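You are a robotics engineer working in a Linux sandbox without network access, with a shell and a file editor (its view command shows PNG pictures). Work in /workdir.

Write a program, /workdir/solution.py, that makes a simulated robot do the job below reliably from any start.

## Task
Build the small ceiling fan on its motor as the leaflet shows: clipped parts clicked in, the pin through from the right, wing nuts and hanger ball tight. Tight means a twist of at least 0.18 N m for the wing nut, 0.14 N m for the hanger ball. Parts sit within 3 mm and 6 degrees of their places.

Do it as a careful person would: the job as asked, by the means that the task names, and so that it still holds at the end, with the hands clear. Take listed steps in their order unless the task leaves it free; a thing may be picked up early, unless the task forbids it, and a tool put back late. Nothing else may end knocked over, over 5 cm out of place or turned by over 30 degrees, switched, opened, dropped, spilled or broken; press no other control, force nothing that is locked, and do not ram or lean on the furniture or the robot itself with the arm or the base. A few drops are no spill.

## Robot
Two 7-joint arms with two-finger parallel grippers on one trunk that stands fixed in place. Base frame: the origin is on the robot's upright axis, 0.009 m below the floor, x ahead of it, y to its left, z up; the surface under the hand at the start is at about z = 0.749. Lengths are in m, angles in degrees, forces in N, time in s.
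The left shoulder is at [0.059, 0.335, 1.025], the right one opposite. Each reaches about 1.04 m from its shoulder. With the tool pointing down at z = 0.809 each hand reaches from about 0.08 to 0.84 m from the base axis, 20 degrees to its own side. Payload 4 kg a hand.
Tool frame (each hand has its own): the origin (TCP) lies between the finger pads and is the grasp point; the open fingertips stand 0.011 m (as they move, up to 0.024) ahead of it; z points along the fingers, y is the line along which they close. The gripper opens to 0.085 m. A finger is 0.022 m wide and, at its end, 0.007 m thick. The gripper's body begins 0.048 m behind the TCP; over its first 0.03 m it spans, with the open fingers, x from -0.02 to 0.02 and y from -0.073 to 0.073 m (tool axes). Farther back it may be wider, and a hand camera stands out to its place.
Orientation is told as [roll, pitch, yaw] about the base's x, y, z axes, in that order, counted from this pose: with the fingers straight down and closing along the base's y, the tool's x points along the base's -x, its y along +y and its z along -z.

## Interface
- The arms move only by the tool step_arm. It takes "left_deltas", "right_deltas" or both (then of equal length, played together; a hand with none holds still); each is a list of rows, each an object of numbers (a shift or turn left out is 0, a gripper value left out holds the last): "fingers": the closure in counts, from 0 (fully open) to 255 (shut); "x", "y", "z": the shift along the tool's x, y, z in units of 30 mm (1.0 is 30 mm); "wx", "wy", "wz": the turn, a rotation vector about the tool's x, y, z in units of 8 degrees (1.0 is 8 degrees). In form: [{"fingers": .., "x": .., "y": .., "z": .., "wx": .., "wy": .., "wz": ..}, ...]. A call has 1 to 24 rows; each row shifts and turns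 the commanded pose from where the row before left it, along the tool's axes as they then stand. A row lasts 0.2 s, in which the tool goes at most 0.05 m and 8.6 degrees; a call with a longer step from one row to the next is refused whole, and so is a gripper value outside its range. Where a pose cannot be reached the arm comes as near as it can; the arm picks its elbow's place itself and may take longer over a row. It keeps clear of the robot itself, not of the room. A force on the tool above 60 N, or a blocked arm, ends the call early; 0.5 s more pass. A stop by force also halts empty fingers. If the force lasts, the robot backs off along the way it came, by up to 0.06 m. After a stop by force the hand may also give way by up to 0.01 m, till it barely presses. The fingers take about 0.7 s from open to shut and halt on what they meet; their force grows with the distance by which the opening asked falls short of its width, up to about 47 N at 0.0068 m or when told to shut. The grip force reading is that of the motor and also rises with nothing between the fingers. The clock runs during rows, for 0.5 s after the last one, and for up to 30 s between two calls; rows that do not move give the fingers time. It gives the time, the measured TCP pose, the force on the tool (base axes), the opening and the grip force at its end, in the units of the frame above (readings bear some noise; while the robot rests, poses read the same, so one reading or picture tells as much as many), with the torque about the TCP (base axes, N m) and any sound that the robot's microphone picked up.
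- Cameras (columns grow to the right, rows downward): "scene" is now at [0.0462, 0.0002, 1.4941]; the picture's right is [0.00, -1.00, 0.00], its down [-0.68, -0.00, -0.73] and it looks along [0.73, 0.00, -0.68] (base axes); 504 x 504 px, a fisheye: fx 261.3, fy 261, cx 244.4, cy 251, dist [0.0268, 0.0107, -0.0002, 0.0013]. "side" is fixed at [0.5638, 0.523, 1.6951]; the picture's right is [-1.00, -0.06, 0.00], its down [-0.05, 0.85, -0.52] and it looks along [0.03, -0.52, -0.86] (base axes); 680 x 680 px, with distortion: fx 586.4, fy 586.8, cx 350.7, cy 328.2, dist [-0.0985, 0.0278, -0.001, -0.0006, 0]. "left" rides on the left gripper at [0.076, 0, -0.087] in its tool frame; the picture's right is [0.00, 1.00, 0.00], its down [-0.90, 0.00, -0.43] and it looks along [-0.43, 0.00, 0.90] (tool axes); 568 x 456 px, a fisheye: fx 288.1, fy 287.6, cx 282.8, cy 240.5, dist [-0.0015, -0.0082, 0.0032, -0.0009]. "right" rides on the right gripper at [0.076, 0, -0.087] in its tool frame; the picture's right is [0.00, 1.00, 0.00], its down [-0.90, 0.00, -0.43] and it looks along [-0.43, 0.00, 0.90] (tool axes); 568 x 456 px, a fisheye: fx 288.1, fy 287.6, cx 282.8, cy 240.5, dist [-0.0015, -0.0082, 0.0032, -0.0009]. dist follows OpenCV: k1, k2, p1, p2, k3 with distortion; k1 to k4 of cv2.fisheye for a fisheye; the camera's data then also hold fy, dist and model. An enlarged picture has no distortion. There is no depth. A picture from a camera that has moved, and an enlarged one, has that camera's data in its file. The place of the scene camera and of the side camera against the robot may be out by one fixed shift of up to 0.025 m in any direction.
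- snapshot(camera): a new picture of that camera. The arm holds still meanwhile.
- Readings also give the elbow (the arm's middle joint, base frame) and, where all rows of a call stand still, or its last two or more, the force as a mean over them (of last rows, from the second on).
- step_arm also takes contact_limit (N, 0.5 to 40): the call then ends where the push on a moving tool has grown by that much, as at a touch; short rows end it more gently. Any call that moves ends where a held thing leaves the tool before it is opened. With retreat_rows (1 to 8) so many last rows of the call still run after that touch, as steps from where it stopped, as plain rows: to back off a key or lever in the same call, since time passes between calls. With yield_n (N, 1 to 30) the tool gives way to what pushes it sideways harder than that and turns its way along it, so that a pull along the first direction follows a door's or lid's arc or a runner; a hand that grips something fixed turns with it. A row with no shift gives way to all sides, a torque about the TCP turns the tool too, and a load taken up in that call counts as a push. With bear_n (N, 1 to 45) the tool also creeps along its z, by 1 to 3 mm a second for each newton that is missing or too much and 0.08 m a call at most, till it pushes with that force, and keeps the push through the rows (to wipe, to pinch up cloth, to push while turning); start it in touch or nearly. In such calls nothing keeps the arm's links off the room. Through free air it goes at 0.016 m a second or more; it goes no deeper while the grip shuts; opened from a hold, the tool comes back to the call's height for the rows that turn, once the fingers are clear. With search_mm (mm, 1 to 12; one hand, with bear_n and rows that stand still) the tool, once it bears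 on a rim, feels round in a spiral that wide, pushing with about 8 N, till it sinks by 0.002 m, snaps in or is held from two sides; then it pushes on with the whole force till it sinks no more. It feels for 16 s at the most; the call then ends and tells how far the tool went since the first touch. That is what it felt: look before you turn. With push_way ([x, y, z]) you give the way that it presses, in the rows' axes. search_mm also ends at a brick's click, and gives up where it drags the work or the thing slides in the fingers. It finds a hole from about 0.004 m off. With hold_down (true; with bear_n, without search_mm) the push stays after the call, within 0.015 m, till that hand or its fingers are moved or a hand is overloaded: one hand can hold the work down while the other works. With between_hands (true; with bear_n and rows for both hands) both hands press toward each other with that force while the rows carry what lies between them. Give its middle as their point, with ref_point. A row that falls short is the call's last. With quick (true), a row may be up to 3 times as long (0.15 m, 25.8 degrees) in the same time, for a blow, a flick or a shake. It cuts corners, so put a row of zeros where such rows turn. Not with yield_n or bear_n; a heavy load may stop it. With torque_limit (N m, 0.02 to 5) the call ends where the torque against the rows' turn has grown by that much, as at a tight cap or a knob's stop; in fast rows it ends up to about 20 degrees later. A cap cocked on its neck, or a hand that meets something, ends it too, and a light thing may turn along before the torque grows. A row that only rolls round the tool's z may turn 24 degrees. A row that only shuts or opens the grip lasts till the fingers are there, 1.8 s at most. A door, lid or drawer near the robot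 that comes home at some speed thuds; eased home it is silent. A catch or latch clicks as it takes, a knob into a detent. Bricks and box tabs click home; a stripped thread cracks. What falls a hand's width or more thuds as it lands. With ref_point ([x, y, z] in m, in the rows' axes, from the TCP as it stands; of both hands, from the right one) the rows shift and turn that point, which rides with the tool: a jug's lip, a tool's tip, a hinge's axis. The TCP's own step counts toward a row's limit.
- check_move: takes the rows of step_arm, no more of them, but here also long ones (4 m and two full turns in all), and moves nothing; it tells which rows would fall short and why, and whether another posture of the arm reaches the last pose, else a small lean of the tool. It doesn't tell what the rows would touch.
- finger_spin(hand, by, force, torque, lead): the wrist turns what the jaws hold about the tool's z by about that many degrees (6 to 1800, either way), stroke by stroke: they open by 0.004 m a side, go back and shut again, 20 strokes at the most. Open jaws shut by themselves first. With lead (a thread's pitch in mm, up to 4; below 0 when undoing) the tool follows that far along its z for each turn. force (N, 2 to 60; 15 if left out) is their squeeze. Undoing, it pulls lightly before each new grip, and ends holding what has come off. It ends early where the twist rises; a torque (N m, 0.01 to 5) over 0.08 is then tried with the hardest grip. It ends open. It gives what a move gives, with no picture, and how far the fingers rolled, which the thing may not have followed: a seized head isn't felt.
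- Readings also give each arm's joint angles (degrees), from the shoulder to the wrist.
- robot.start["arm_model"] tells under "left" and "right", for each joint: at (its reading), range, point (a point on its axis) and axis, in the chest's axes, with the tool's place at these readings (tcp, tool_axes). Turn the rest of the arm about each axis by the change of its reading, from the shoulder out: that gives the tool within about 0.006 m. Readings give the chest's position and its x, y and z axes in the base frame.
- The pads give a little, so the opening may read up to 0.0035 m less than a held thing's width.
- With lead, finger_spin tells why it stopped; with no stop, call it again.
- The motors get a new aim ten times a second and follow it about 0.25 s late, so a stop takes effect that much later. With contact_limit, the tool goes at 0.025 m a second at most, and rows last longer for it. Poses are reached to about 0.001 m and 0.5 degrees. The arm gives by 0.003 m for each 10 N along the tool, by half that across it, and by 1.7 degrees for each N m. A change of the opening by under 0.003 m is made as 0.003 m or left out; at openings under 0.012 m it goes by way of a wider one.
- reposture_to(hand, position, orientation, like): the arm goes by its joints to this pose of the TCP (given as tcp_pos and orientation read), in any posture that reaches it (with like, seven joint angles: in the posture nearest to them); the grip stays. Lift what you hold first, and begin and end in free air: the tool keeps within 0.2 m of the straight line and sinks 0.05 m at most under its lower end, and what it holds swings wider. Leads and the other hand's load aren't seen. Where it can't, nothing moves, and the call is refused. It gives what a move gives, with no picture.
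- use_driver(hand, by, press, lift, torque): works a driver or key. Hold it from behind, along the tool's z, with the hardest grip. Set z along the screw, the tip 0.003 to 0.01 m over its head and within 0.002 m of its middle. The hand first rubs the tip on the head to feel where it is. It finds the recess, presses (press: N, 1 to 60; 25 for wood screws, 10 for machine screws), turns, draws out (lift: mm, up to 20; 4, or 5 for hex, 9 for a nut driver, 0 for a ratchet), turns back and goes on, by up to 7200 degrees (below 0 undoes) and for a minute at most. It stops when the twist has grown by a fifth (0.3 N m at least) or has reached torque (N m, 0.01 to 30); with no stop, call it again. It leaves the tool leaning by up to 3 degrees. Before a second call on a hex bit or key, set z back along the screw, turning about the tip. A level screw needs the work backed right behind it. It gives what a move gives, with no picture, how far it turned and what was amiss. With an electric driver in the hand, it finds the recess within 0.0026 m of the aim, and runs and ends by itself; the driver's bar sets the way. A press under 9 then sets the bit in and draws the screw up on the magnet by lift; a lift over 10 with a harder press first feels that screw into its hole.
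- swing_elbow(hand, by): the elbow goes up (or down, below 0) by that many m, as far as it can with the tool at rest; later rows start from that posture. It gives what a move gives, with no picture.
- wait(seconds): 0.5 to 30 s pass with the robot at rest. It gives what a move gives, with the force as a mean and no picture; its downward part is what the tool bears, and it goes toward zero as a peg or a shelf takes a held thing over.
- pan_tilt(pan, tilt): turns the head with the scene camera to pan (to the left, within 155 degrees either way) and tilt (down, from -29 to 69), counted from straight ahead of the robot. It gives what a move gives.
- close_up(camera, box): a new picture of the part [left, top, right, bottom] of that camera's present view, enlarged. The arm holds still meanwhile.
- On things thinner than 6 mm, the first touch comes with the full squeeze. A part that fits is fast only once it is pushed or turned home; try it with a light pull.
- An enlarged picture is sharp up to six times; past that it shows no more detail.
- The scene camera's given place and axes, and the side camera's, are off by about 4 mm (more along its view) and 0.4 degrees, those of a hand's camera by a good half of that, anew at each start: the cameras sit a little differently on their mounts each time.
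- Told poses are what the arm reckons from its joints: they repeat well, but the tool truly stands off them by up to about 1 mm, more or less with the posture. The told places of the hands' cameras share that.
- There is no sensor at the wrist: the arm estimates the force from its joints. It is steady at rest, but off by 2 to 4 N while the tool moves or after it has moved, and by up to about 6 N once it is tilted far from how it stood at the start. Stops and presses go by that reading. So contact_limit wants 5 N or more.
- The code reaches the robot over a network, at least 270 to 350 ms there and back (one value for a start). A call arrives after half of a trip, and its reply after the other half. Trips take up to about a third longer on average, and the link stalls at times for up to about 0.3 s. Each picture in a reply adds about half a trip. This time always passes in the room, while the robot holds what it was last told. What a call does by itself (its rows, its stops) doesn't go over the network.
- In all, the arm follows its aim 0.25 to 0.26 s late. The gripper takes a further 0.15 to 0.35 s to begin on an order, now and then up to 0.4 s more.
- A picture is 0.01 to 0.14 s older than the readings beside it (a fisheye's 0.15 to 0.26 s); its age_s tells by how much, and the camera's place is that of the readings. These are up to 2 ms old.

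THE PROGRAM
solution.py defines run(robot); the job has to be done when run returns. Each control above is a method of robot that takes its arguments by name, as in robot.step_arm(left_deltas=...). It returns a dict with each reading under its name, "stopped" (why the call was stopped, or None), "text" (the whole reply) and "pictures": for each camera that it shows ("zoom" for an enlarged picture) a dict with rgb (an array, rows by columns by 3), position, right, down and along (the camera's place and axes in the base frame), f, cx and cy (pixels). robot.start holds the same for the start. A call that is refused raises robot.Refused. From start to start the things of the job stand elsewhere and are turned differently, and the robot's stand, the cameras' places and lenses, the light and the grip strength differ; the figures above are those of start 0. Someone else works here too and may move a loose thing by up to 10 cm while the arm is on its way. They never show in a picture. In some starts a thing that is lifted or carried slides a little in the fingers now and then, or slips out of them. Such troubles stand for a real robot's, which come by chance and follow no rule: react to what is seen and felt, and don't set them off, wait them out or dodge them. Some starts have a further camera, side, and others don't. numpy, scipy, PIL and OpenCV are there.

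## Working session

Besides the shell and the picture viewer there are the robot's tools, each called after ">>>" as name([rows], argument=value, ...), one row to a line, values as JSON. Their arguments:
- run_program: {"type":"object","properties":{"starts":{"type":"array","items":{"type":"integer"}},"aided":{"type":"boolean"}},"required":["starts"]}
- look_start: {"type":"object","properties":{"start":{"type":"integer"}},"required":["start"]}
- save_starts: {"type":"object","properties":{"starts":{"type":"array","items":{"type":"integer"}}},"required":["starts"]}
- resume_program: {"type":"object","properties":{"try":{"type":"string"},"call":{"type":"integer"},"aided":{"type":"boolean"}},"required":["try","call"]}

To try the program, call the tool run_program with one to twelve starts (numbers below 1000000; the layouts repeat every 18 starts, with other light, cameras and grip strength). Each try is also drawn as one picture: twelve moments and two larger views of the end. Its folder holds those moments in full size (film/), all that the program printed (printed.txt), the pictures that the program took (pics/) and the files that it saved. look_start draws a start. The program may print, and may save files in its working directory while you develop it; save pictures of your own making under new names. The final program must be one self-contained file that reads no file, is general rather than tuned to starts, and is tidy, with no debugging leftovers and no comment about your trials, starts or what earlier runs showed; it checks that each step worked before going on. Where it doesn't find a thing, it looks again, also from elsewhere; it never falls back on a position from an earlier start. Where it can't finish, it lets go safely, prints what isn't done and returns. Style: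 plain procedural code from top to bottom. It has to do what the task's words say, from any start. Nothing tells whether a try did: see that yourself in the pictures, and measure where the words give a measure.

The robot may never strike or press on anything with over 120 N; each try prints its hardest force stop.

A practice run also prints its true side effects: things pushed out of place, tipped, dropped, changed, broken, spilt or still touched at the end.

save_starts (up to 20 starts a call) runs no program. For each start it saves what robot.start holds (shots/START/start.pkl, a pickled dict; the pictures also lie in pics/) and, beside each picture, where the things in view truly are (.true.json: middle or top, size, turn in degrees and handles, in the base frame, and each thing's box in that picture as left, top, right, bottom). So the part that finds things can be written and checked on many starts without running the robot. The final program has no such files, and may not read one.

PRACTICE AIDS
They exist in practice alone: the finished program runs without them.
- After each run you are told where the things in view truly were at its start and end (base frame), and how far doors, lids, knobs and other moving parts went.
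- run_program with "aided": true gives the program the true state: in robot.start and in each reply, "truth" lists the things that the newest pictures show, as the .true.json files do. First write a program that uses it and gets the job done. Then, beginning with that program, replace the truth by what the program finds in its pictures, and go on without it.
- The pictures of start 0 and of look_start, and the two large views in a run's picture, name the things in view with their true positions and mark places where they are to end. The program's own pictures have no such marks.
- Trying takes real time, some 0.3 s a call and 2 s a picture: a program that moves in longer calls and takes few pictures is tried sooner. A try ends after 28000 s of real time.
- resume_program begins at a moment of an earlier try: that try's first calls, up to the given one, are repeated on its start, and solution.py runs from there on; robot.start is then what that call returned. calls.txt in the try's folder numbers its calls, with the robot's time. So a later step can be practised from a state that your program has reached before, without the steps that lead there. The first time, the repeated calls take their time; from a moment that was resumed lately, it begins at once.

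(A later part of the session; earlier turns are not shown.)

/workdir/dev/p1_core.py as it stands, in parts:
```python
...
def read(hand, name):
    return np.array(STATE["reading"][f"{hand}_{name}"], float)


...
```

>>> run_program(starts=[18,19,20,21,22,23,24,25,26,27,28,29], aided=true)

```text
start 18: the program ran to its end; ended at 3148 s after 1656 calls; force stops 0; side effects: none; picture: runs/037_start18/film.png
truly, at the start (base frame, m): small blade middle [0.519, 0.289, 0.768], turned 89.0 degrees; blade clamp middle [0.782, -0.291, 0.767], turned -1.0 degrees; small blade middle [0.864, -0.032, 0.754], turned -87.0 degrees; blade clamp middle [0.786, -0.352, 0.767], turned -1.0 degrees; small blade middle [0.661, 0.242, 0.764], turned 126.0 degrees; blade clamp middle [0.784, -0.409, 0.767], turned -4.0 degrees; small blade middle [0.883, 0.294, 0.754], turned -73.0 degrees; blade clamp middle [0.779, -0.459, 0.767], turned -1.0 degrees; short downrod middle [0.627, -0.293, 0.818], turned -91.0 degrees; clevis pin middle [0.656, -0.385, 0.758], turned 37.0 degrees; yoke cover middle [0.509, -0.262, 0.778], turned 12.0 degrees; ceiling canopy middle [0.473, -0.419, 0.767], turned -6.0 degrees; wing nut middle [0.729, -0.211, 0.756], turned 52.0 degrees; wing nut middle [0.707, -0.309, 0.756], turned -94.0 degrees; wing nut middle [0.705, -0.363, 0.756], turned -72.0 degrees; wing nut middle [0.693, -0.439, 0.756], turned 105.0 degrees
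truly, at the end (base frame, m): small blade middle [0.553, -0.153, 0.805], turned -139.0 degrees; blade clamp middle [0.726, -0.111, 0.811], turned -46.0 degrees; small blade middle [0.562, 0.066, 0.805], turned 132.0 degrees; blade clamp middle [0.605, -0.107, 0.811], turned 42.0 degrees; small blade middle [0.773, -0.161, 0.805], turned -47.0 degrees; blade clamp middle [0.608, 0.015, 0.811], turned 133.0 degrees; small blade middle [0.782, 0.056, 0.805], turned 41.0 degrees; blade clamp middle [0.73, 0.01, 0.811], turned 43.0 degrees; short downrod middle [0.667, -0.048, 0.865], turned 87.0 degrees; clevis pin middle [0.667, -0.05, 0.822], turned -92.0 degrees; yoke cover middle [0.667, -0.048, 0.831], turned -34.0 degrees; ceiling canopy middle [0.667, -0.049, 0.876], turned 159.0 degrees; wing nut middle [0.726, -0.111, 0.823], turned 58.0 degrees; wing nut middle [0.604, -0.107, 0.823], turned 107.0 degrees; wing nut middle [0.608, 0.014, 0.823], turned 158.0 degrees; wing nut middle [0.73, 0.01, 0.823], turned 23.0 degrees
Setback: the blade had to be drawn out first.
Setback: the blade has moved.
Setback: the blade had to be drawn out first.
The fan is built.

start 19: the program ran to its end; ended at 2930 s after 1609 calls; force stops 0; side effects: none; picture: runs/037_start19/film.png
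truly, at the start (base frame, m): small blade middle [0.463, 0.28, 0.747], turned -87.0 degrees; blade clamp middle [0.748, -0.272, 0.752], turned -2.0 degrees; small blade middle [0.586, 0.309, 0.754], turned 88.0 degrees; blade clamp middle [0.746, -0.328, 0.752], turned -2.0 degrees; small blade middle [0.676, 0.305, 0.754], turned 88.0 degrees; blade clamp middle [0.743, -0.375, 0.752], turned 3.0 degrees; small blade middle [0.766, 0.301, 0.754], turned 88.0 degrees; blade clamp middle [0.741, -0.44, 0.752], turned -2.0 degrees; short downrod middle [0.593, -0.271, 0.804], turned -92.0 degrees; clevis pin middle [0.631, -0.428, 0.742], turned 165.0 degrees; yoke cover middle [0.436, -0.046, 0.763], turned 134.0 degrees; ceiling canopy middle [0.513, -0.508, 0.752], turned 47.0 degrees; wing nut middle [0.606, -0.153, 0.742], turned -172.0 degrees; wing nut middle [0.661, -0.219, 0.742], turned 136.0 degrees; wing nut middle [0.802, -0.397, 0.742], turned -84.0 degrees; wing nut middle [0.86, -0.39, 0.742], turned -163.0 degrees
truly, at the end (base frame, m): small blade middle [0.534, 0.089, 0.791], turned 131.0 degrees; blade clamp middle [0.696, -0.091, 0.796], turned 131.0 degrees; small blade middle [0.522, -0.131, 0.791], turned -139.0 degrees; blade clamp middle [0.574, -0.085, 0.796], turned 42.0 degrees; small blade middle [0.753, 0.076, 0.791], turned 41.0 degrees; blade clamp middle [0.579, 0.036, 0.796], turned 131.0 degrees; small blade middle [0.741, -0.142, 0.791], turned -49.0 degrees; blade clamp middle [0.701, 0.031, 0.796], turned 42.0 degrees; short downrod middle [0.638, -0.027, 0.851], turned 86.0 degrees; clevis pin middle [0.637, -0.028, 0.807], turned -93.0 degrees; yoke cover middle [0.637, -0.027, 0.816], turned -178.0 degrees; ceiling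 canopy middle [0.637, -0.027, 0.861], turned -127.0 degrees; wing nut middle [0.696, -0.091, 0.808], turned 117.0 degrees; wing nut middle [0.574, -0.085, 0.808], turned -70.0 degrees; wing nut middle [0.579, 0.036, 0.808], turned 158.0 degrees; wing nut middle [0.701, 0.031, 0.808], turned 102.0 degrees
Setback: the terminal block is not home.
Setback: the wing nut has moved.
The fan is built.

start 20: the program ran to its end; ended at 3000 s after 1720 calls; force stops 0; side effects: none; picture: runs/037_start20/film.png
truly, at the start (base frame, m): small blade middle [0.486, 0.409, 0.758], turned 88.0 degrees; blade clamp middle [0.744, -0.178, 0.757], turned -1.0 degrees; small blade middle [0.576, 0.406, 0.758], turned 88.0 degrees; blade clamp middle [0.734, -0.234, 0.757], turned 3.0 degrees; small blade middle [0.619, 0.252, 0.744], turned -2.0 degrees; blade clamp middle [0.735, -0.286, 0.757], turned -2.0 degrees; small blade middle [0.837, 0.4, 0.746], turned 56.0 degrees; blade clamp middle [0.737, -0.354, 0.757], turned -4.0 degrees; short downrod middle [0.584, -0.174, 0.808], turned -92.0 degrees; clevis pin middle [0.64, -0.197, 0.746], turned 74.0 degrees; yoke cover middle [0.477, -0.191, 0.768], turned -74.0 degrees; ceiling canopy middle [0.471, -0.348, 0.757], turned -35.0 degrees; wing nut middle [0.762, 0.041, 0.746], turned -177.0 degrees; wing nut middle [0.666, -0.184, 0.746], turned 146.0 degrees; wing nut middle [0.643, -0.265, 0.746], turned -91.0 degrees; wing nut middle [0.661, -0.383, 0.749], turned 15.0 degrees
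truly, at the end (base frame, m): small blade middle [0.513, -0.033, 0.795], turned -139.0 degrees; blade clamp middle [0.687, 0.007, 0.801], turned -48.0 degrees; small blade middle [0.525, 0.186, 0.795], turned 131.0 degrees; blade clamp middle [0.566, 0.012, 0.801], turned 42.0 degrees; small blade middle [0.742, 0.175, 0.795], turned 42.0 degrees; blade clamp middle [0.57, 0.134, 0.801], turned 132.0 degrees; small blade middle [0.732, -0.044, 0.795], turned -49.0 degrees; blade clamp middle [0.691, 0.129, 0.801], turned 42.0 degrees; short downrod middle [0.628, 0.071, 0.855], turned -94.0 degrees; clevis pin middle [0.628, 0.069, 0.812], turned -93.0 degrees; yoke cover middle [0.628, 0.07, 0.821], turned -69.0 degrees; ceiling canopy middle [0.628, 0.07, 0.866], turned -134.0 degrees; wing nut middle [0.691, 0.129, 0.813], turned -62.0 degrees; wing nut middle [0.687, 0.008, 0.813], turned 6.0 degrees; wing nut middle [0.57, 0.134, 0.813], turned -38.0 degrees; wing nut middle [0.565, 0.012, 0.813], turned -17.0 degrees
Setback: the terminal block has moved.
Setback: the terminal block is not where it was.
Setback: the wing nut has slipped out.
The fan is built.

start 21: the program ran to its end; ended at 3314 s after 1834 calls; force stops 0; side effects: none; picture: runs/037_start21/film.png
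truly, at the start (base frame, m): small blade middle [0.502, 0.152, 0.753], turned -84.0 degrees; blade clamp middle [0.76, -0.393, 0.759], turned -12.0 degrees; small blade middle [0.632, 0.194, 0.76], turned 84.0 degrees; blade clamp middle [0.753, -0.435, 0.759], turned -4.0 degrees; small blade middle [0.722, 0.185, 0.76], turned 84.0 degrees; blade clamp middle [0.75, -0.5, 0.759], turned -9.0 degrees; small blade middle [0.848, 0.2, 0.754], turned 71.0 degrees; blade clamp middle [0.744, -0.563, 0.759], turned -6.0 degrees; short downrod middle [0.605, -0.385, 0.81], turned -96.0 degrees; clevis pin middle [0.671, -0.44, 0.748], turned 117.0 degrees; yoke cover middle [0.513, -0.405, 0.77], turned -102.0 degrees; ceiling canopy middle [0.466, -0.559, 0.759], turned -127.0 degrees; wing nut middle [0.652, -0.303, 0.748], turned -79.0 degrees; wing nut middle [0.679, -0.422, 0.748], turned -66.0 degrees; wing nut middle [0.663, -0.519, 0.751], turned -4.0 degrees; wing nut middle [0.608, -0.546, 0.748], turned -9.0 degrees
truly, at the end (base frame, m): small blade middle [0.568, -0.023, 0.797], turned 128.0 degrees; blade clamp middle [0.718, -0.212, 0.803], turned -53.0 degrees; small blade middle [0.786, -0.049, 0.797], turned 37.0 degrees; blade clamp middle [0.597, -0.198, 0.803], turned 38.0 degrees; small blade middle [0.76, -0.267, 0.797], turned -53.0 degrees; blade clamp middle [0.61, -0.078, 0.803], turned -52.0 degrees; small blade middle [0.543, -0.241, 0.797], turned -142.0 degrees; blade clamp middle [0.731, -0.091, 0.803], turned 38.0 degrees; short downrod middle [0.664, -0.145, 0.857], turned -97.0 degrees; clevis pin middle [0.664, -0.146, 0.814], turned -96.0 degrees; yoke cover middle [0.664, -0.145, 0.823], turned -95.0 degrees; ceiling canopy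 middle [0.665, -0.144, 0.868], turned -62.0 degrees; wing nut middle [0.597, -0.199, 0.815], turned 97.0 degrees; wing nut middle [0.61, -0.078, 0.815], turned -52.0 degrees; wing nut middle [0.718, -0.212, 0.815], turned -157.0 degrees; wing nut middle [0.731, -0.091, 0.815], turned 97.0 degrees
Setback: the wing nut has slipped out.
Setback: the yoke cover has moved.
Setback: the yoke cover is not where it was.
Setback: the hanger ball has shifted in the fingers.
The fan is built.

start 22: the program ran to its end; ended at 2683 s after 1450 calls; force stops 0; side effects: none; picture: runs/037_start22/film.png
truly, at the start (base frame, m): small blade middle [0.437, 0.331, 0.759], turned -88.0 degrees; blade clamp middle [0.764, -0.227, 0.766], turned -8.0 degrees; small blade middle [0.569, 0.347, 0.767], turned 91.0 degrees; blade clamp middle [0.769, -0.275, 0.766], turned 5.0 degrees; small blade middle [0.715, 0.191, 0.757], turned 7.0 degrees; blade clamp middle [0.77, -0.342, 0.766], turned -3.0 degrees; small blade middle [0.661, 0.398, 0.767], turned -94.0 degrees; blade clamp middle [0.768, -0.388, 0.766], turned -4.0 degrees; short downrod middle [0.61, -0.231, 0.817], turned -89.0 degrees; clevis pin middle [0.623, -0.28, 0.761], turned 103.0 degrees; yoke cover middle [0.494, -0.22, 0.777], turned 175.0 degrees; ceiling canopy middle [0.493, -0.383, 0.766], turned -52.0 degrees; wing nut middle [0.644, -0.179, 0.758], turned 17.0 degrees; wing nut middle [0.693, -0.239, 0.758], turned 37.0 degrees; wing nut middle [0.705, -0.367, 0.756], turned 138.0 degrees; wing nut middle [0.749, -0.445, 0.756], turned -52.0 degrees
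truly, at the end (base frame, m): small blade middle [0.75, 0.123, 0.804], turned 44.0 degrees; blade clamp middle [0.702, -0.046, 0.81], turned -45.0 degrees; small blade middle [0.531, 0.124, 0.804], turned 134.0 degrees; blade clamp middle [0.58, -0.047, 0.81], turned 45.0 degrees; small blade middle [0.531, -0.095, 0.804], turned -136.0 degrees; blade clamp middle [0.579, 0.074, 0.81], turned 134.0 degrees; small blade middle [0.751, -0.094, 0.804], turned -45.0 degrees; blade clamp middle [0.701, 0.076, 0.81], turned 45.0 degrees; short downrod middle [0.64, 0.014, 0.864], turned 89.0 degrees; clevis pin middle [0.64, 0.012, 0.821], turned -91.0 degrees; yoke cover middle [0.64, 0.014, 0.83], turned -153.0 degrees; ceiling canopy middle [0.64, 0.014, 0.875], turned -125.0 degrees; wing nut middle [0.702, -0.046, 0.822], turned 61.0 degrees; wing nut middle [0.58, -0.047, 0.822], turned 111.0 degrees; wing nut middle [0.579, 0.074, 0.822], turned -144.0 degrees; wing nut middle [0.701, 0.075, 0.822], turned 106.0 degrees
Setback: the wing nut is not yet tight.
The fan is built.

start 23: the program ran to its end; ended at 3134 s after 1651 calls; force stops 0; side effects: none; picture: runs/037_start23/film.png
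truly, at the start (base frame, m): small blade middle [0.514, 0.287, 0.749], turned 89.0 degrees; blade clamp middle [0.78, -0.291, 0.747], turned -1.0 degrees; small blade middle [0.604, 0.286, 0.749], turned 89.0 degrees; blade clamp middle [0.779, -0.352, 0.747], turned 5.0 degrees; small blade middle [0.694, 0.285, 0.749], turned 89.0 degrees; blade clamp middle [0.777, -0.4, 0.747], turned -7.0 degrees; small blade middle [0.822, 0.228, 0.741], turned 112.0 degrees; blade clamp middle [0.778, -0.459, 0.747], turned -1.0 degrees; short downrod middle [0.625, -0.293, 0.799], turned -91.0 degrees; clevis pin middle [0.648, -0.345, 0.74], turned 146.0 degrees; yoke cover middle [0.496, -0.229, 0.758], turned 3.0 degrees; ceiling canopy middle [0.532, -0.361, 0.747], turned 16.0 degrees; wing nut middle [0.71, -0.304, 0.737], turned 167.0 degrees; wing nut middle [0.706, -0.389, 0.737], turned 136.0 degrees; wing nut middle [0.652, -0.484, 0.737], turned -134.0 degrees; wing nut middle [0.887, -0.367, 0.737], turned 31.0 degrees
truly, at the end (base frame, m): small blade middle [0.552, -0.155, 0.786], turned -137.0 degrees; blade clamp middle [0.723, -0.111, 0.791], turned -47.0 degrees; small blade middle [0.778, 0.056, 0.786], turned 42.0 degrees; blade clamp middle [0.602, -0.108, 0.791], turned 43.0 degrees; small blade middle [0.77, -0.161, 0.786], turned -47.0 degrees; blade clamp middle [0.605, 0.013, 0.791], turned -47.0 degrees; small blade middle [0.558, 0.065, 0.786], turned 132.0 degrees; blade clamp middle [0.726, 0.01, 0.791], turned 42.0 degrees; short downrod middle [0.664, -0.049, 0.846], turned 86.0 degrees; clevis pin middle [0.664, -0.05, 0.802], turned -91.0 degrees; yoke cover middle [0.664, -0.049, 0.811], turned -125.0 degrees; ceiling canopy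 middle [0.664, -0.05, 0.856], turned -27.0 degrees; wing nut middle [0.601, -0.108, 0.803], turned 113.0 degrees; wing nut middle [0.723, -0.111, 0.803], turned -159.0 degrees; wing nut middle [0.726, 0.01, 0.803], turned 98.0 degrees; wing nut middle [0.604, 0.013, 0.803], turned 105.0 degrees
Setback: the capacitor has shifted in the fingers.
The fan is built.

start 24: the program ran to its end; ended at 3072 s after 1704 calls; force stops 0; side effects: none; picture: runs/037_start24/film.png
truly, at the start (base frame, m): small blade middle [0.508, 0.302, 0.762], turned -73.0 degrees; blade clamp middle [0.774, -0.216, 0.765], turned -4.0 degrees; small blade middle [0.634, 0.371, 0.767], turned 86.0 degrees; blade clamp middle [0.774, -0.29, 0.765], turned -3.0 degrees; small blade middle [0.724, 0.364, 0.767], turned 86.0 degrees; blade clamp middle [0.766, -0.329, 0.765], turned -8.0 degrees; small blade middle [0.909, 0.396, 0.753], turned 145.0 degrees; blade clamp middle [0.761, -0.384, 0.765], turned -4.0 degrees; short downrod middle [0.619, -0.209, 0.817], turned -94.0 degrees; clevis pin middle [0.709, -0.153, 0.755], turned -109.0 degrees; yoke cover middle [0.487, -0.178, 0.776], turned 105.0 degrees; ceiling canopy middle [0.501, -0.322, 0.765], turned 94.0 degrees; wing nut middle [0.87, -0.209, 0.755], turned -171.0 degrees; wing nut middle [0.816, -0.168, 0.757], turned -6.0 degrees; wing nut middle [0.68, -0.353, 0.755], turned -5.0 degrees; wing nut middle [0.804, -0.443, 0.755], turned -97.0 degrees
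truly, at the end (base frame, m): small blade middle [0.575, 0.153, 0.804], turned 128.0 degrees; blade clamp middle [0.607, -0.023, 0.809], turned 38.0 degrees; small blade middle [0.793, 0.131, 0.804], turned 38.0 degrees; blade clamp middle [0.729, -0.034, 0.809], turned -50.0 degrees; small blade middle [0.554, -0.066, 0.804], turned -141.0 degrees; blade clamp middle [0.618, 0.098, 0.809], turned -51.0 degrees; small blade middle [0.772, -0.086, 0.804], turned -50.0 degrees; blade clamp middle [0.739, 0.088, 0.809], turned 39.0 degrees; short downrod middle [0.673, 0.033, 0.864], turned -96.0 degrees; clevis pin middle [0.673, 0.031, 0.82], turned -95.0 degrees; yoke cover middle [0.673, 0.032, 0.829], turned -106.0 degrees; ceiling canopy middle [0.673, 0.032, 0.874], turned -91.0 degrees; wing nut middle [0.607, -0.023, 0.821], turned 130.0 degrees; wing nut middle [0.728, -0.033, 0.821], turned 64.0 degrees; wing nut middle [0.739, 0.088, 0.821], turned 114.0 degrees; wing nut middle [0.618, 0.098, 0.821], turned -108.0 degrees
Setback: the blade has slipped out.
The fan is built.

start 25: the program ran to its end; ended at 2996 s after 1617 calls; force stops 0; side effects: none; picture: runs/037_start25/film.png
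truly, at the start (base frame, m): small blade middle [0.526, 0.257, 0.765], turned 88.0 degrees; blade clamp middle [0.777, -0.328, 0.764], turned -2.0 degrees; small blade middle [0.678, 0.093, 0.752], turned -3.0 degrees; blade clamp middle [0.775, -0.384, 0.764], turned -2.0 degrees; small blade middle [0.706, 0.25, 0.765], turned 88.0 degrees; blade clamp middle [0.769, -0.443, 0.764], turned -1.0 degrees; small blade middle [0.884, 0.221, 0.752], turned 157.0 degrees; blade clamp middle [0.77, -0.496, 0.764], turned -2.0 degrees; short downrod middle [0.622, -0.326, 0.815], turned -92.0 degrees; clevis pin middle [0.65, -0.464, 0.753], turned 86.0 degrees; yoke cover middle [0.501, -0.308, 0.775], turned 11.0 degrees; ceiling canopy middle [0.547, -0.6, 0.764], turned -153.0 degrees; wing nut middle [0.731, -0.274, 0.754], turned 100.0 degrees; wing nut middle [0.665, -0.299, 0.754], turned -133.0 degrees; wing nut middle [0.688, -0.402, 0.756], turned -12.0 degrees; wing nut middle [0.559, -0.493, 0.754], turned 25.0 degrees
truly, at the end (base frame, m): small blade middle [0.783, 0.019, 0.802], turned 40.0 degrees; blade clamp middle [0.725, -0.147, 0.808], turned -48.0 degrees; small blade middle [0.565, 0.033, 0.802], turned 130.0 degrees; blade clamp middle [0.603, -0.141, 0.808], turned 42.0 degrees; small blade middle [0.771, -0.198, 0.802], turned -48.0 degrees; blade clamp middle [0.609, -0.019, 0.808], turned -49.0 degrees; small blade middle [0.552, -0.187, 0.802], turned -138.0 degrees; blade clamp middle [0.731, -0.025, 0.808], turned 41.0 degrees; short downrod middle [0.667, -0.083, 0.862], turned -95.0 degrees; clevis pin middle [0.667, -0.085, 0.819], turned -93.0 degrees; yoke cover middle [0.667, -0.084, 0.828], turned 27.0 degrees; ceiling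 canopy middle [0.667, -0.083, 0.873], turned 45.0 degrees; wing nut middle [0.603, -0.141, 0.82], turned 105.0 degrees; wing nut middle [0.724, -0.147, 0.82], turned -32.0 degrees; wing nut middle [0.609, -0.019, 0.82], turned -159.0 degrees; wing nut middle [0.731, -0.025, 0.82], turned 14.0 degrees
Setback: the blade had to be drawn out first.
Setback: the fingers did not get hold of the blade.
Setback: the wing nut has moved.
The fan is built.

start 26: the program ran to its end; ended at 3017 s after 1655 calls; force stops 0; side effects: none; picture: runs/037_start26/film.png
truly, at the start (base frame, m): small blade middle [0.474, 0.142, 0.761], turned -101.0 degrees; blade clamp middle [0.735, -0.31, 0.765], turned -7.0 degrees; small blade middle [0.666, 0.1, 0.753], turned 0.0 degrees; blade clamp middle [0.728, -0.365, 0.765], turned -7.0 degrees; small blade middle [0.707, 0.271, 0.766], turned 83.0 degrees; blade clamp middle [0.722, -0.421, 0.765], turned -7.0 degrees; small blade middle [0.848, 0.321, 0.754], turned -62.0 degrees; blade clamp middle [0.715, -0.477, 0.765], turned -7.0 degrees; short downrod middle [0.58, -0.297, 0.816], turned -97.0 degrees; clevis pin middle [0.504, -0.23, 0.754], turned -128.0 degrees; yoke cover middle [0.46, -0.346, 0.776], turned 53.0 degrees; ceiling canopy middle [0.447, -0.577, 0.765], turned 93.0 degrees; wing nut middle [0.668, -0.187, 0.757], turned -26.0 degrees; wing nut middle [0.637, -0.326, 0.757], turned 1.0 degrees; wing nut middle [0.788, -0.418, 0.755], turned 59.0 degrees; wing nut middle [0.798, -0.484, 0.755], turned 136.0 degrees
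truly, at the end (base frame, m): small blade middle [0.55, 0.066, 0.803], turned 126.0 degrees; blade clamp middle [0.696, -0.125, 0.809], turned 127.0 degrees; small blade middle [0.52, -0.151, 0.803], turned -143.0 degrees; blade clamp middle [0.575, -0.11, 0.809], turned 37.0 degrees; small blade middle [0.767, 0.036, 0.803], turned 36.0 degrees; blade clamp middle [0.591, 0.01, 0.809], turned -54.0 degrees; small blade middle [0.738, -0.181, 0.803], turned -53.0 degrees; blade clamp middle [0.711, -0.004, 0.809], turned 37.0 degrees; short downrod middle [0.643, -0.057, 0.863], turned 80.0 degrees; clevis pin middle [0.643, -0.059, 0.82], turned -97.0 degrees; yoke cover middle [0.643, -0.057, 0.829], turned 59.0 degrees; ceiling canopy middle [0.643, -0.057, 0.874], turned 176.0 degrees; wing nut middle [0.696, -0.125, 0.821], turned 159.0 degrees; wing nut middle [0.575, -0.11, 0.821], turned 138.0 degrees; wing nut middle [0.711, -0.005, 0.821], turned 52.0 degrees; wing nut middle [0.591, 0.011, 0.821], turned 45.0 degrees
Setback: the blade has slipped out.
The fan is built.

start 27: the program ran to its end; ended at 2977 s after 1614 calls; force stops 0; side effects: none; picture: runs/037_start27/film.png
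truly, at the start (base frame, m): small blade middle [0.545, 0.268, 0.763], turned 87.0 degrees; blade clamp middle [0.79, -0.31, 0.762], turned -5.0 degrees; small blade middle [0.635, 0.263, 0.763], turned 87.0 degrees; blade clamp middle [0.785, -0.378, 0.762], turned -4.0 degrees; small blade middle [0.725, 0.258, 0.763], turned 87.0 degrees; blade clamp middle [0.779, -0.429, 0.762], turned 5.0 degrees; small blade middle [0.84, -0.067, 0.75], turned -93.0 degrees; blade clamp middle [0.776, -0.487, 0.762], turned -2.0 degrees; short downrod middle [0.632, -0.317, 0.813], turned -93.0 degrees; clevis pin middle [0.709, -0.328, 0.751], turned 150.0 degrees; yoke cover middle [0.626, -0.23, 0.773], turned -170.0 degrees; ceiling canopy middle [0.576, -0.581, 0.762], turned 118.0 degrees; wing nut middle [0.768, -0.24, 0.752], turned -17.0 degrees; wing nut middle [0.71, -0.37, 0.754], turned -3.0 degrees; wing nut middle [0.702, -0.443, 0.754], turned -7.0 degrees; wing nut middle [0.598, -0.462, 0.754], turned -20.0 degrees
truly, at the end (base frame, m): small blade middle [0.564, -0.175, 0.8], turned -139.0 degrees; blade clamp middle [0.738, -0.139, 0.806], turned -48.0 degrees; small blade middle [0.799, 0.027, 0.8], turned 40.0 degrees; blade clamp middle [0.616, -0.13, 0.806], turned 40.0 degrees; small blade middle [0.783, -0.19, 0.8], turned -49.0 degrees; blade clamp middle [0.624, -0.009, 0.806], turned 130.0 degrees; small blade middle [0.58, 0.044, 0.8], turned 129.0 degrees; blade clamp middle [0.746, -0.017, 0.806], turned 40.0 degrees; short downrod middle [0.681, -0.074, 0.86], turned 85.0 degrees; clevis pin middle [0.681, -0.075, 0.817], turned -92.0 degrees; yoke cover middle [0.681, -0.074, 0.826], turned -45.0 degrees; ceiling canopy middle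 [0.681, -0.075, 0.871], turned 114.0 degrees; wing nut middle [0.616, -0.131, 0.818], turned 177.0 degrees; wing nut middle [0.737, -0.139, 0.818], turned -23.0 degrees; wing nut middle [0.624, -0.009, 0.818], turned -3.0 degrees; wing nut middle [0.746, -0.017, 0.818], turned 23.0 degrees
Setback: the blade had to be drawn out first.
Setback: the wing nut has moved.
Setback: the wing nut is not where it was.
The fan is built.

start 28: the program ran to its end; ended at 2851 s after 1567 calls; force stops 0; side effects: none; picture: runs/037_start28/film.png
truly, at the start (base frame, m): small blade middle [0.643, -0.187, 0.764], turned 41.0 degrees; blade clamp middle [0.391, -0.772, 0.762], turned -49.0 degrees; small blade middle [0.702, -0.255, 0.764], turned 41.0 degrees; blade clamp middle [0.342, -0.812, 0.762], turned -40.0 degrees; small blade middle [0.761, -0.323, 0.764], turned 41.0 degrees; blade clamp middle [0.303, -0.848, 0.762], turned -56.0 degrees; small blade middle [0.82, -0.391, 0.764], turned 41.0 degrees; blade clamp middle [0.264, -0.882, 0.762], turned -49.0 degrees; short downrod middle [0.285, -0.658, 0.814], turned -139.0 degrees; clevis pin middle [0.262, -0.51, 0.752], turned -111.0 degrees; yoke cover middle [0.188, -0.597, 0.773], turned -140.0 degrees; ceiling canopy middle [0.022, -0.769, 0.762], turned -53.0 degrees; wing nut middle [0.315, -0.706, 0.752], turned 28.0 degrees; wing nut middle [0.454, -0.767, 0.754], turned -60.0 degrees; wing nut middle [0.212, -0.802, 0.754], turned -62.0 degrees; wing nut middle [0.073, -0.84, 0.752], turned -73.0 degrees
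truly, at the end (base frame, m): small blade middle [0.339, -0.511, 0.801], turned 175.0 degrees; blade clamp middle [0.487, -0.609, 0.806], turned -94.0 degrees; small blade middle [0.483, -0.678, 0.801], turned -94.0 degrees; blade clamp middle [0.579, -0.529, 0.806], turned -4.0 degrees; small blade middle [0.506, -0.368, 0.801], turned 84.0 degrees; blade clamp middle [0.5, -0.437, 0.806], turned 85.0 degrees; small blade middle [0.648, -0.535, 0.801], turned -5.0 degrees; blade clamp middle [0.407, -0.517, 0.806], turned 175.0 degrees; short downrod middle [0.493, -0.523, 0.861], turned 40.0 degrees; clevis pin middle [0.492, -0.524, 0.817], turned -139.0 degrees; yoke cover middle [0.494, -0.523, 0.826], turned -112.0 degrees; ceiling canopy middle [0.493, -0.523, 0.871], turned -62.0 degrees; wing nut middle [0.579, -0.529, 0.818], turned -97.0 degrees; wing nut middle [0.487, -0.609, 0.818], turned -103.0 degrees; wing nut middle [0.499, -0.437, 0.818], turned -20.0 degrees; motor capacitor middle [0.511, -0.543, 0.81], turned 41.0 degrees
Setback: the pin has moved.
Setback: the pin is not where it was.
The fan is built.

start 29: the program ran to its end; ended at 3454 s after 1828 calls; force stops 0; side effects: none; picture: runs/037_start29/film.png
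truly, at the start (base frame, m): small blade middle [0.533, 0.272, 0.754], turned 88.0 degrees; blade clamp middle [0.79, -0.313, 0.753], turned 2.0 degrees; small blade middle [0.556, 0.125, 0.74], turned -1.0 degrees; blade clamp middle [0.782, -0.37, 0.753], turned -4.0 degrees; small blade middle [0.713, 0.265, 0.754], turned 88.0 degrees; blade clamp middle [0.785, -0.436, 0.753], turned -2.0 degrees; small blade middle [0.849, 0.182, 0.741], turned 73.0 degrees; blade clamp middle [0.782, -0.48, 0.753], turned -2.0 degrees; short downrod middle [0.632, -0.311, 0.804], turned -92.0 degrees; clevis pin middle [0.609, -0.378, 0.748], turned -77.0 degrees; yoke cover middle [0.538, -0.278, 0.764], turned 169.0 degrees; ceiling canopy middle [0.883, -0.5, 0.753], turned -11.0 degrees; wing nut middle [0.766, -0.235, 0.742], turned -163.0 degrees; wing nut middle [0.698, -0.325, 0.742], turned 127.0 degrees; wing nut middle [0.722, -0.443, 0.742], turned 127.0 degrees; wing nut middle [0.662, -0.491, 0.742], turned 172.0 degrees
truly, at the end (base frame, m): small blade middle [0.792, 0.035, 0.791], turned 41.0 degrees; blade clamp middle [0.735, -0.131, 0.797], turned -48.0 degrees; small blade middle [0.573, 0.048, 0.791], turned 131.0 degrees; blade clamp middle [0.613, -0.126, 0.797], turned 42.0 degrees; small blade middle [0.78, -0.182, 0.791], turned -48.0 degrees; blade clamp middle [0.618, -0.004, 0.797], turned 131.0 degrees; small blade middle [0.562, -0.172, 0.791], turned -138.0 degrees; blade clamp middle [0.74, -0.01, 0.797], turned 42.0 degrees; short downrod middle [0.676, -0.068, 0.851], turned 86.0 degrees; clevis pin middle [0.676, -0.069, 0.808], turned -92.0 degrees; yoke cover middle [0.677, -0.068, 0.817], turned 138.0 degrees; ceiling canopy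 middle [0.677, -0.068, 0.862], turned 77.0 degrees; wing nut middle [0.74, -0.01, 0.808], turned 13.0 degrees; wing nut middle [0.613, -0.126, 0.809], turned -103.0 degrees; wing nut middle [0.734, -0.131, 0.809], turned 163.0 degrees; wing nut middle [0.618, -0.004, 0.809], turned 120.0 degrees
Setback: the blade had to be drawn out first.
Setback: the wing nut has moved.
Setback: the wing nut has shifted in the fingers.
Setback: the fingers did not get hold of the wing nut.
Setback: the wing nut is not where it was.
Setback: the wing nut is not yet tight.
The fan is built.
```

```bash
cd /workdir && N=9 W=120 ./S 037 | grep -v UNTANGLE | cut -c1-125; ls runs/037_start18 | grep -v "^k\|^ck" ; ls runs/037_start18/film
```

```text
## 037_start18 fitted 19 | The fan is built. | 1656 t3148 real time 3982.01 cpu 144.14
345 t631    err!!! left wing nut [3.11 2.14 2.65] tilt 20/0
400 t755 FAILED advance (blade) the blade had to be drawn out first
417 t795 short (5.11 0.46) [  1.4  81.8 -25.8  25.8 -24.7  54.1  70.8] (717.90 -52.22 58.54 -75.81)
427 t807    err!!! load blade [-1.96  0.76  2.  ] tilt 7/7
443 t838    err!!! pick blade [-2.3  -0.11  1.39] tilt 6/7
452 t850    err!!! load blade [-2.48 -0.6   1.26] tilt 7/7
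473 t883    err!!! insb blade [-1.84 -1.29  2.4 ] tilt 14/14
480 t898    err!!! pick blade [-1.78  0.35  2.31] tilt 14/14
## 037_start19 fitted 19 | The fan is built. | 1609 t2930 real time 3930.50 cpu 204.55
10 t31 short (5.42 0.37) [ 18.9  33.2 -15.6  82.5   1.3  41.4  17.4] (559.14 -12.37 42.56 -27.17)
27 t62 short (6.01 0.55) [-53.5  20.1  20.5  84.9  -7.6  76.4   7.8] (546.84 0.00 76.34 0.00)
202 t368 FAILED advance (terminal block) the terminal block is not home
530 t883    err!!! insb clamp [ 1.57 -0.45 -2.12] tilt 2/0
664 t1101    err!!! left wing nut [ 1.57 -0.81  2.42] tilt 117/117
803 t1380    err!!! left wing nut [0.41 4.04 2.53] tilt 20/0
929 t1630    err!!! pick wing nut [ 2.31 -0.91  0.59] tilt 93/90
1029 t1850    err!!! pick wing nut [2.69 0.74 0.05] tilt 89/90
1029 t1850 FAILED advance (wing nut) the wing nut has moved
## 037_start20 fitted 19 | The fan is built. | 1720 t3000 real time 3826.17 cpu 162.05
135 t267 FAILED advance (terminal block) the terminal block has moved
145 t282 FAILED advance (terminal block) the terminal block is not where it was
195 t355 short (6.17 0.40) [-60.2  18.6  11.6  84.6  -3.4  77.1   4. ] (546.90 0.00 76.36 -0.00)
197 t361 short (5.53 0.38) [-14.6   4.5 -27.5 108.5 -10.4  44.5  28.6] (433.98 13.53 45.31 30.46)
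376 t662 CAUGHT capacitor [0. 0. 0.] 5.05
382 t668 CAUGHT capacitor [ 1.5  -0.04  0.  ] 4.99
887 t1493    err!!! left wing nut [1.63 3.21 1.55] tilt 20/0
1055 t1800 STOPPED step_arm stopped in row 23 (right hand): the held thing left the tool
## 037_start21 fitted 19 | The fan is built. | 1834 t3313 real time 4179.05 cpu 143.76
10 t33 short (5.07 0.43) [ 28.4  44.8 -14.   60.2   3.1  51.8  16.4] (639.42 -10.16 52.55 -23.57)
135 t287 short (5.48 0.60) [ 14.7  63.6 -45.3  85.2 -17.6  16.6  82.5] (544.05 -80.37 41.08 -122.85)
434 t766    err!!! load blade [-1.56  0.14  1.99] tilt 10/9
546 t962 short (8.03 0.60) [ 17.   79.7 -24.4  27.4 -11.7  43.3  65.5] (719.01 39.21 47.70 71.78)
785 t1321    err!!! load wing nut [-0.33 -0.5   2.54] tilt 0/1
789 t1326 WIDE True 0.53 [ 0.11 -0.13 -1.69] [-0.05  0.31  0.17]
911 t1575    err!!! left wing nut [-0.9   0.35  7.54] tilt 117/90
## 037_start22 fitted 19 | The fan is built. | 1450 t2682 real time 3666.50 cpu 91.79
518 t891 short (5.74 0.40) [-60.   19.6  17.1  85.3  -6.1  76.2   6.8] (546.96 0.00 76.38 -0.00)
905 t1607    err!!! left wing nut [ 0.19 -3.34  1.97] tilt 20/0
999 t1823 FAILED advance (wing nut) the wing nut is not yet tight
1449 t2681 short (5.16 0.74) [-48.1  19.7  31.2  86.1 -10.8  76.7  11. ] (546.96 0.00 76.38 -0.00)
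## 037_start23 fitted 19 | The fan is built. | 1651 t3133 real time 3902.66 cpu 132.01
294 t549 WIDE False 0.33 [-1.25 -0.11 -5.23] [0.04 6.51 0.06]
294 t549 FAILED advance (capacitor) the capacitor has shifted in the fingers
420 t760 short (5.15 0.52) [-21.6  50.4 -19.3  64.6 -27.4  50.8  78.5] (620.14 -45.12 55.72 -87.70)
880 t1580    err!!! left wing nut [ 13.61 -22.26  19.31] tilt 20/117
922 t1662    err!!! left wing nut [ 1.5  -2.43  2.19] tilt 20/0
959 t1729 CAUGHT wing nut [0. 0. 0.] 4.02
## 037_start24 fitted 19 | The fan is built. | 1704 t3072 real time 3881.59 cpu 156.93
331 t582 short (5.58 0.54) [ 15.8  69.1   7.8  32.5  -3.3  65.7 -18.5] (709.65 -4.81 66.89 -21.48)
379 t654    err!!! load yoke cover [0.73 0.08 3.2 ] tilt 0/0
384 t660    err!!! left yoke cover [0.53 0.49 3.19] tilt 1/0
457 t781    err!!! load blade [-0.15 -0.1   5.43] tilt 0/6
519 t875 short (6.78 0.34) [-23.   81.2 -40.3  35.9  -1.6  34.   66. ] (699.37 -54.15 40.72 -84.56)
522 t879 short (6.35 0.28) [-22.5  81.6 -39.9  34.4  -1.6  34.6  65.5] (699.77 -55.01 40.18 -85.66)
556 t928 STOPPED step_arm stopped in row 5 (left hand): the held thing left the tool
## 037_start25 fitted 19 | The fan is built. | 1617 t2996 real time 3859.05 cpu 127.74
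27 t64 short (5.12 0.28) [-47.3  20.1  28.7  84.1  -9.8  78.1   9.7] (546.78 -0.00 76.33 -0.00)
245 t453 short (5.91 0.71) [ 47.8  56.9  10.7  56.2 -30.7  67.7 -86. ] (654.01 -21.65 66.11 90.99)
404 t718    err!!! insb blade [-0.91 -2.55  0.92] tilt 1/0
484 t862 short (11.93 0.88) [  3.1  77.7 -29.7  22.9  31.   50.3   9.7] (721.38 -2.53 49.51 -17.77)
499 t882    err!!! load blade [ -1.59  -1.04 -11.88] tilt 6/15
514 t914 FAILED advance (blade) the blade had to be drawn out first
528 t947 short (5.14 0.32) [ 27.3  70.9 -32.1  26.7  31.7  64.4 -21.8] (721.19 1.72 65.07 -13.22)
530 t951 short (5.26 0.21) [ 26.1  74.6 -33.5  30.3  34.6  58.5 -23.5] (714.51 1.83 58.19 -12.98)
## 037_start26 fitted 19 | The fan is built. | 1655 t3017 real time 3846.19 cpu 139.65
360 t630 STOPPED step_arm stopped in row 2 (left hand): the held thing left the tool
360 t630 FAILED advance (blade) the blade has slipped out
568 t999    err!!! load blade [-0.33 -2.4   4.  ] tilt 6/7
1022 t1827    err!!! left wing nut [-1.86 -3.66  1.44] tilt 20/0
1204 t2174    err!!! left wing nut [-2.04 -2.64  2.71] tilt 20/0
## 037_start27 fitted 19 | The fan is built. | 1614 t2977 real time 3841.24 cpu 203.45
250 t452 short (5.00 0.40) [ 33.6  74.6  24.7  20.1   5.7  82.2 -82.6] (724.36 30.09 83.46 87.92)
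418 t747 FAILED advance (blade) the blade had to be drawn out first
445 t788    err!!! load blade [-0.58  2.24 11.57] tilt 0/12
449 t794    err!!! load blade [ 0.05  2.41 10.99] tilt 0/13
449 t794 WIDE True 0.50 [ 0.47 -0.85  2.39] [ 0.49 12.93 -0.11]
561 t997 short (6.10 0.40) [  52.5   63.7   25.1   38.1  -31.    74.7 -128.7] (701.60 7.02 72.87 -137.39)
742 t1280    err!!! pick wing nut [-65.08  74.85   0.  ] tilt 4/0
## 037_start28 fitted 19 | The fan is built. | 1567 t2850 real time 3617.86 cpu 170.42
329 t567    err!!! pick pin [ -0.53 -67.11  -1.45] tilt 1/72
329 t567 FAILED advance (blade) the pin has moved
339 t583    err!!! insb pin [  1.1  -23.31  18.88] tilt 81/72
339 t583 FAILED advance (blade) the pin is not where it was
416 t734    err!!! insb wing nut [ 9.02 14.32  1.26] tilt 119/90
817 t1395 CAUGHT wing nut [0. 0. 0.] 3.25
## 037_start29 fitted 19 | The fan is built. | 1828 t3454 real time 4090.97 cpu 172.14
231 t436 short (8.14 0.45) [-32.5  26.5  63.6  87.4 -24.1  80.8  25. ] (546.90 0.00 76.36 -0.00)
297 t549 short (5.24 0.41) [ 30.8  66.1  40.1  30.4 -36.3  89.7 -28.6] (718.02 -0.00 88.30 -39.36)
406 t759 FAILED advance (blade) the blade had to be drawn out first
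431 t821 short (5.53 0.54) [ 14.6  85.9 -31.6  21.3 -14.2  45.1  71. ] (725.89 49.03 49.72 76.62)
754 t1359 FAILED advance (wing nut) the wing nut has moved
785 t1409 WIDE False 0.21 [ 3.32 -2.07 -0.05] [-0.1   0.34 -0.03]
785 t1409 FAILED advance (wing nut) the wing nut has shifted in the fingers
calls.txt
end.pkl
film
film.png
log.txt
pics
printed.txt
solution.py
00_0s.png
01_50s.png
02_137s.png
03_254s.png
04_485s.png
05_769s.png
06_1059s.png
07_1306s.png
08_1783s.png
09_2196s.png
10_2847s.png
11_3148s.png
```

View /workdir/runs/037_start29/film.png

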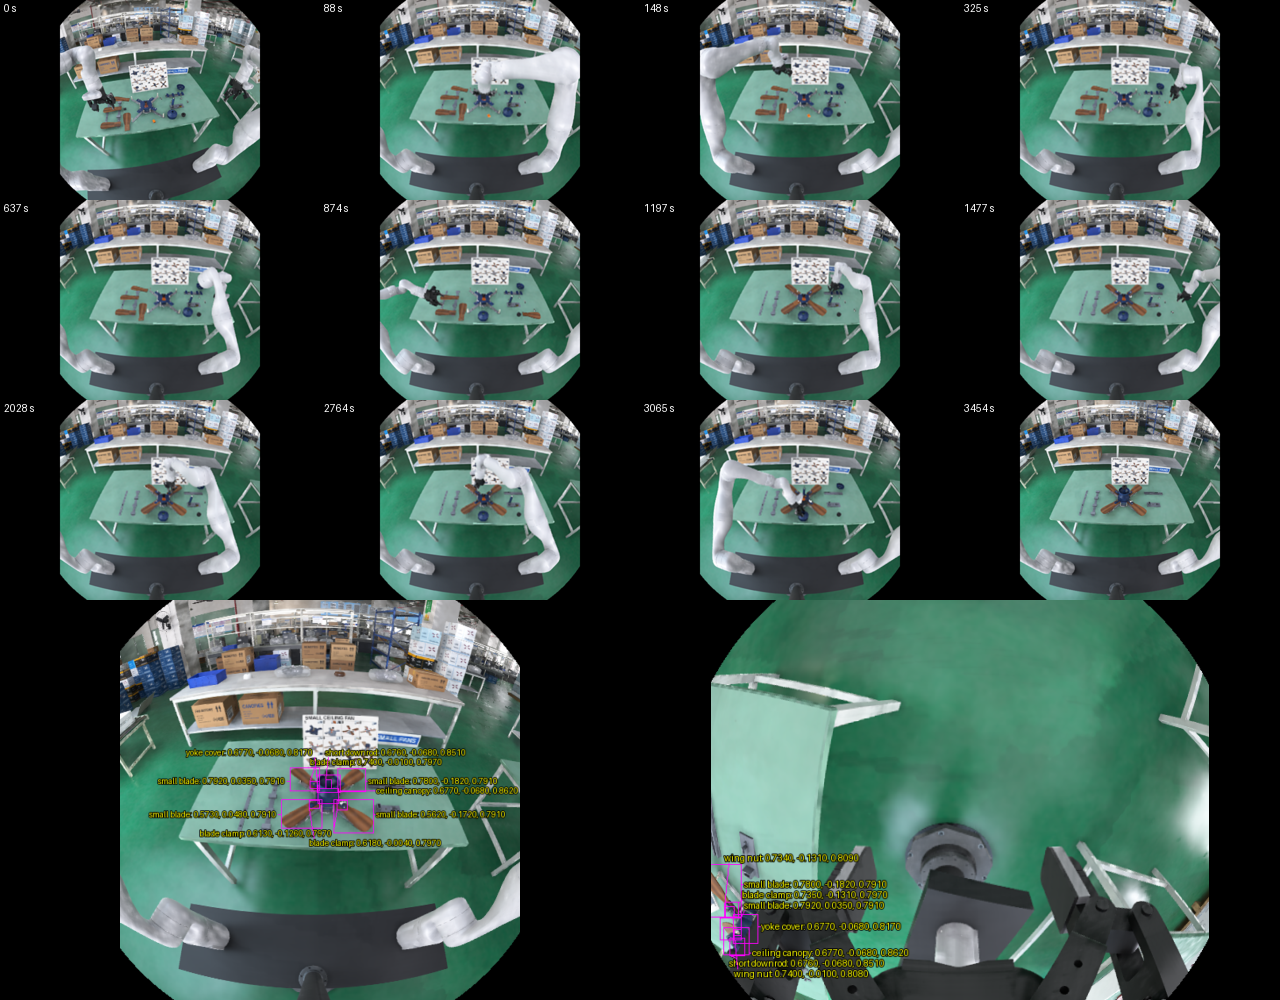

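```bash
cd /workdir && grep -h "confirm\|stroke" runs/037_start22/log.txt | tail -14 | cut -c1-230; cat > /tmp/chk.py <<'E'
import glob,re,sys,cv2,numpy as np
run=sys.argv[1]
rows=[]
for d in sorted(glob.glob(f'/workdir/runs/{run}_*'),key=lambda s:int(s.split('start')[1])):
    L=open(d+'/log.txt').read().splitlines()
    out=[];strokes=0;snaps=0;ims=[]
    for l in L:
        if ' stroke ' in l: strokes+=1
        if 'SOUND' in l and 'snap' in l: snaps+=1
        if 'SOUND' in l and 'snap' not in l: out.append(l.split()[-1])
        if 'FITTED' in l:
            n=re.search(r'FITTED (.*?) \[(.*?)\] (\S+)',l); z=float(n[2].split()[2])
            if n[1] in('wing nut','hanger ball'): out.append(f"{n[1][-4:].strip()}:{strokes}/{z:.1f}"); strokes=0
            if n[1] in('terminal block','capacitor'): out.append(f"{n[1][:3]}:{snaps}/{z:.1f}"); snaps=0
            if n[1] in('terminal block','capacitor','hanger ball'):
                c=int(l.split()[0]); fs=sorted(f for f in glob.glob(d+'/k*insa.jpg') if int(f.split('/k')[-1][:4])<=c); ims.append(fs[-1])
    print(d.split('/')[-1],*out)
    rows.append(np.hstack([cv2.resize(cv2.imread(f)[100:-100,100:-100],(160,160),interpolation=cv2.INTER_AREA) for f in ims]+[np.zeros((160,160,3),'uint8')]*(3-len(ims))))
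while len(rows)%3: rows.append(rows[0]*0)
cv2.imwrite('/workdir/my/a.png',np.vstack([np.hstack(rows[i:i+3]) for i in range(0,len(rows),3)]))
E
python3 /tmp/chk.py 037
```

```text
1127 t2104 confirm stopped in row 11 (left hand): the torque grew by the amount asked; the commanded pose is now the measured one [699.1  77.5 849. ] [-2.7 -0.2 -0.8] [ 0.07 -0.42  0.61] w16.0 {}
1129 t2107 confirm stopped in row 7 (left hand): the torque grew by the amount asked; the commanded pose is now the measured one [699.3  79.5 848.4] [-3.   2.2 -0.6] [ 0.17 -0.36  0.34] w14.8 {}
1382 t2533 stroke 0 120 None [637.3  15.2 950.3] [ 1.9  1.8 -0.4] [-0.02  0.1  -0.09] w38.8 {}
1387 t2546 stroke 1 120 None [637.5  15.6 950.3] [ 0.9  0.2 -0.8] [-0.14 -0.25  0.07] w38.8 {}
1392 t2558 stroke 2 120 None [637.4  15.1 950.3] [ 2.7  0.9 -0.3] [-0.1   0.35  0.01] w38.8 {}
1397 t2570 stroke 3 120 None [637.4  15.3 950.7] [ 1.  -0.1 -2. ] [0.1  0.03 0.09] w38.8 {}
1403 t2585 stroke 4 120 None [637.7  15.6 950.3] [ 1.5 -1.8 -0.8] [-0.23  0.24 -0.2 ] w38.8 {}
1407 t2597 stroke 5 120 None [637.6  15.8 950.3] [ 1.1 -1.2 -1.1] [ 0.14  0.14 -0.01] w38.8 {}
1414 t2612 stroke 6 120 None [637.2  15.3 950.4] [ 1.6 -0.2 -1.7] [-0.46  0.08  0.2 ] w38.8 {}
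1421 t2627 stroke 7 120 None [637.3  15.9 949.7] [ 2.2 -0.2 -1.6] [ 0.09  0.18 -0.15] w38.8 {}
1425 t2639 stroke 8 119 None [637.6  15.5 950.8] [0.9 2.5 1.3] [-0.3   0.07  0.13] w38.8 {}
1430 t2649 stroke 9 7 stopped in row 3 (right hand): the torque grew by the amount asked; the commanded pose is now the measured one [640.4  12.  950.9] [-0.4  2.8  0.4] [-0.29 -0.08  0.04] w39.5 {}
1433 t2654 confirm stopped in row 3 (right hand): the torque grew by the amount asked; the commanded pose is now the measured one [640.1  12.3 950.9] [ 0.3  2.7 -1.1] [-0.11  0.01  0.05] w39.5 {}
1436 t2658 confirm stopped in row 3 (right hand): the torque grew by the amount asked; the commanded pose is now the measured one [640.2  12.7 951. ] [ 0.2  1.3 -0.2] [-0.07  0.05  0.11] w39.9 {}
037_start18 ter:1/1.2 cap:1/-0.5 nut:13/-0.0 nut:14/-0.5 nut:13/-0.0 nut:13/0.7 ball:9/0.0
037_start19 ter:1/1.7 cap:1/-0.0 nut:14/0.4 nut:14/0.5 nut:13/-0.3 nut:13/1.4 ball:10/0.7
037_start20 ter:1/0.5 cap:1/0.6 nut:13/0.6 nut:13/0.2 nut:13/0.3 nut:13/0.8 ball:10/0.4
037_start21 ter:1/-0.4 cap:1/0.0 nut:14/-0.3 nut:13/-0.7 nut:13/0.2 nut:14/0.4 ball:9/0.0
037_start22 ter:1/0.2 cap:1/0.2 nut:13/0.2 nut:13/0.3 nut:14/0.2 nut:13/0.6 ball:10/0.2
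037_start23 ter:1/0.9 cap:1/0.2 nut:14/1.4 nut:13/0.1 nut:14/0.6 nut:14/0.9 ball:10/0.3
037_start24 ter:1/0.2 cap:1/0.4 thud nut:13/1.0 nut:14/0.6 nut:13/0.5 nut:13/0.9 ball:10/0.2
037_start25 ter:1/0.1 cap:1/-0.6 nut:14/0.3 nut:13/0.3 nut:13/0.7 nut:13/0.8 ball:10/-0.3
037_start26 ter:1/0.1 cap:1/0.1 nut:13/0.5 nut:14/0.5 nut:13/0.9 nut:13/0.3 ball:10/0.3
037_start27 ter:1/2.1 cap:1/0.9 nut:13/0.9 nut:13/1.1 nut:13/0.5 nut:13/0.7 ball:10/0.6
037_start28 ter:1/-0.1 cap:1/-0.5 nut:14/0.3 nut:14/0.3 nut:13/0.2 nut:13/0.4 ball:10/-0.2
037_start29 ter:1/0.2 cap:1/-0.2 nut:14/0.7 nut:13/0.3 nut:13/0.3 nut:14/-0.1 ball:10/0.3
```

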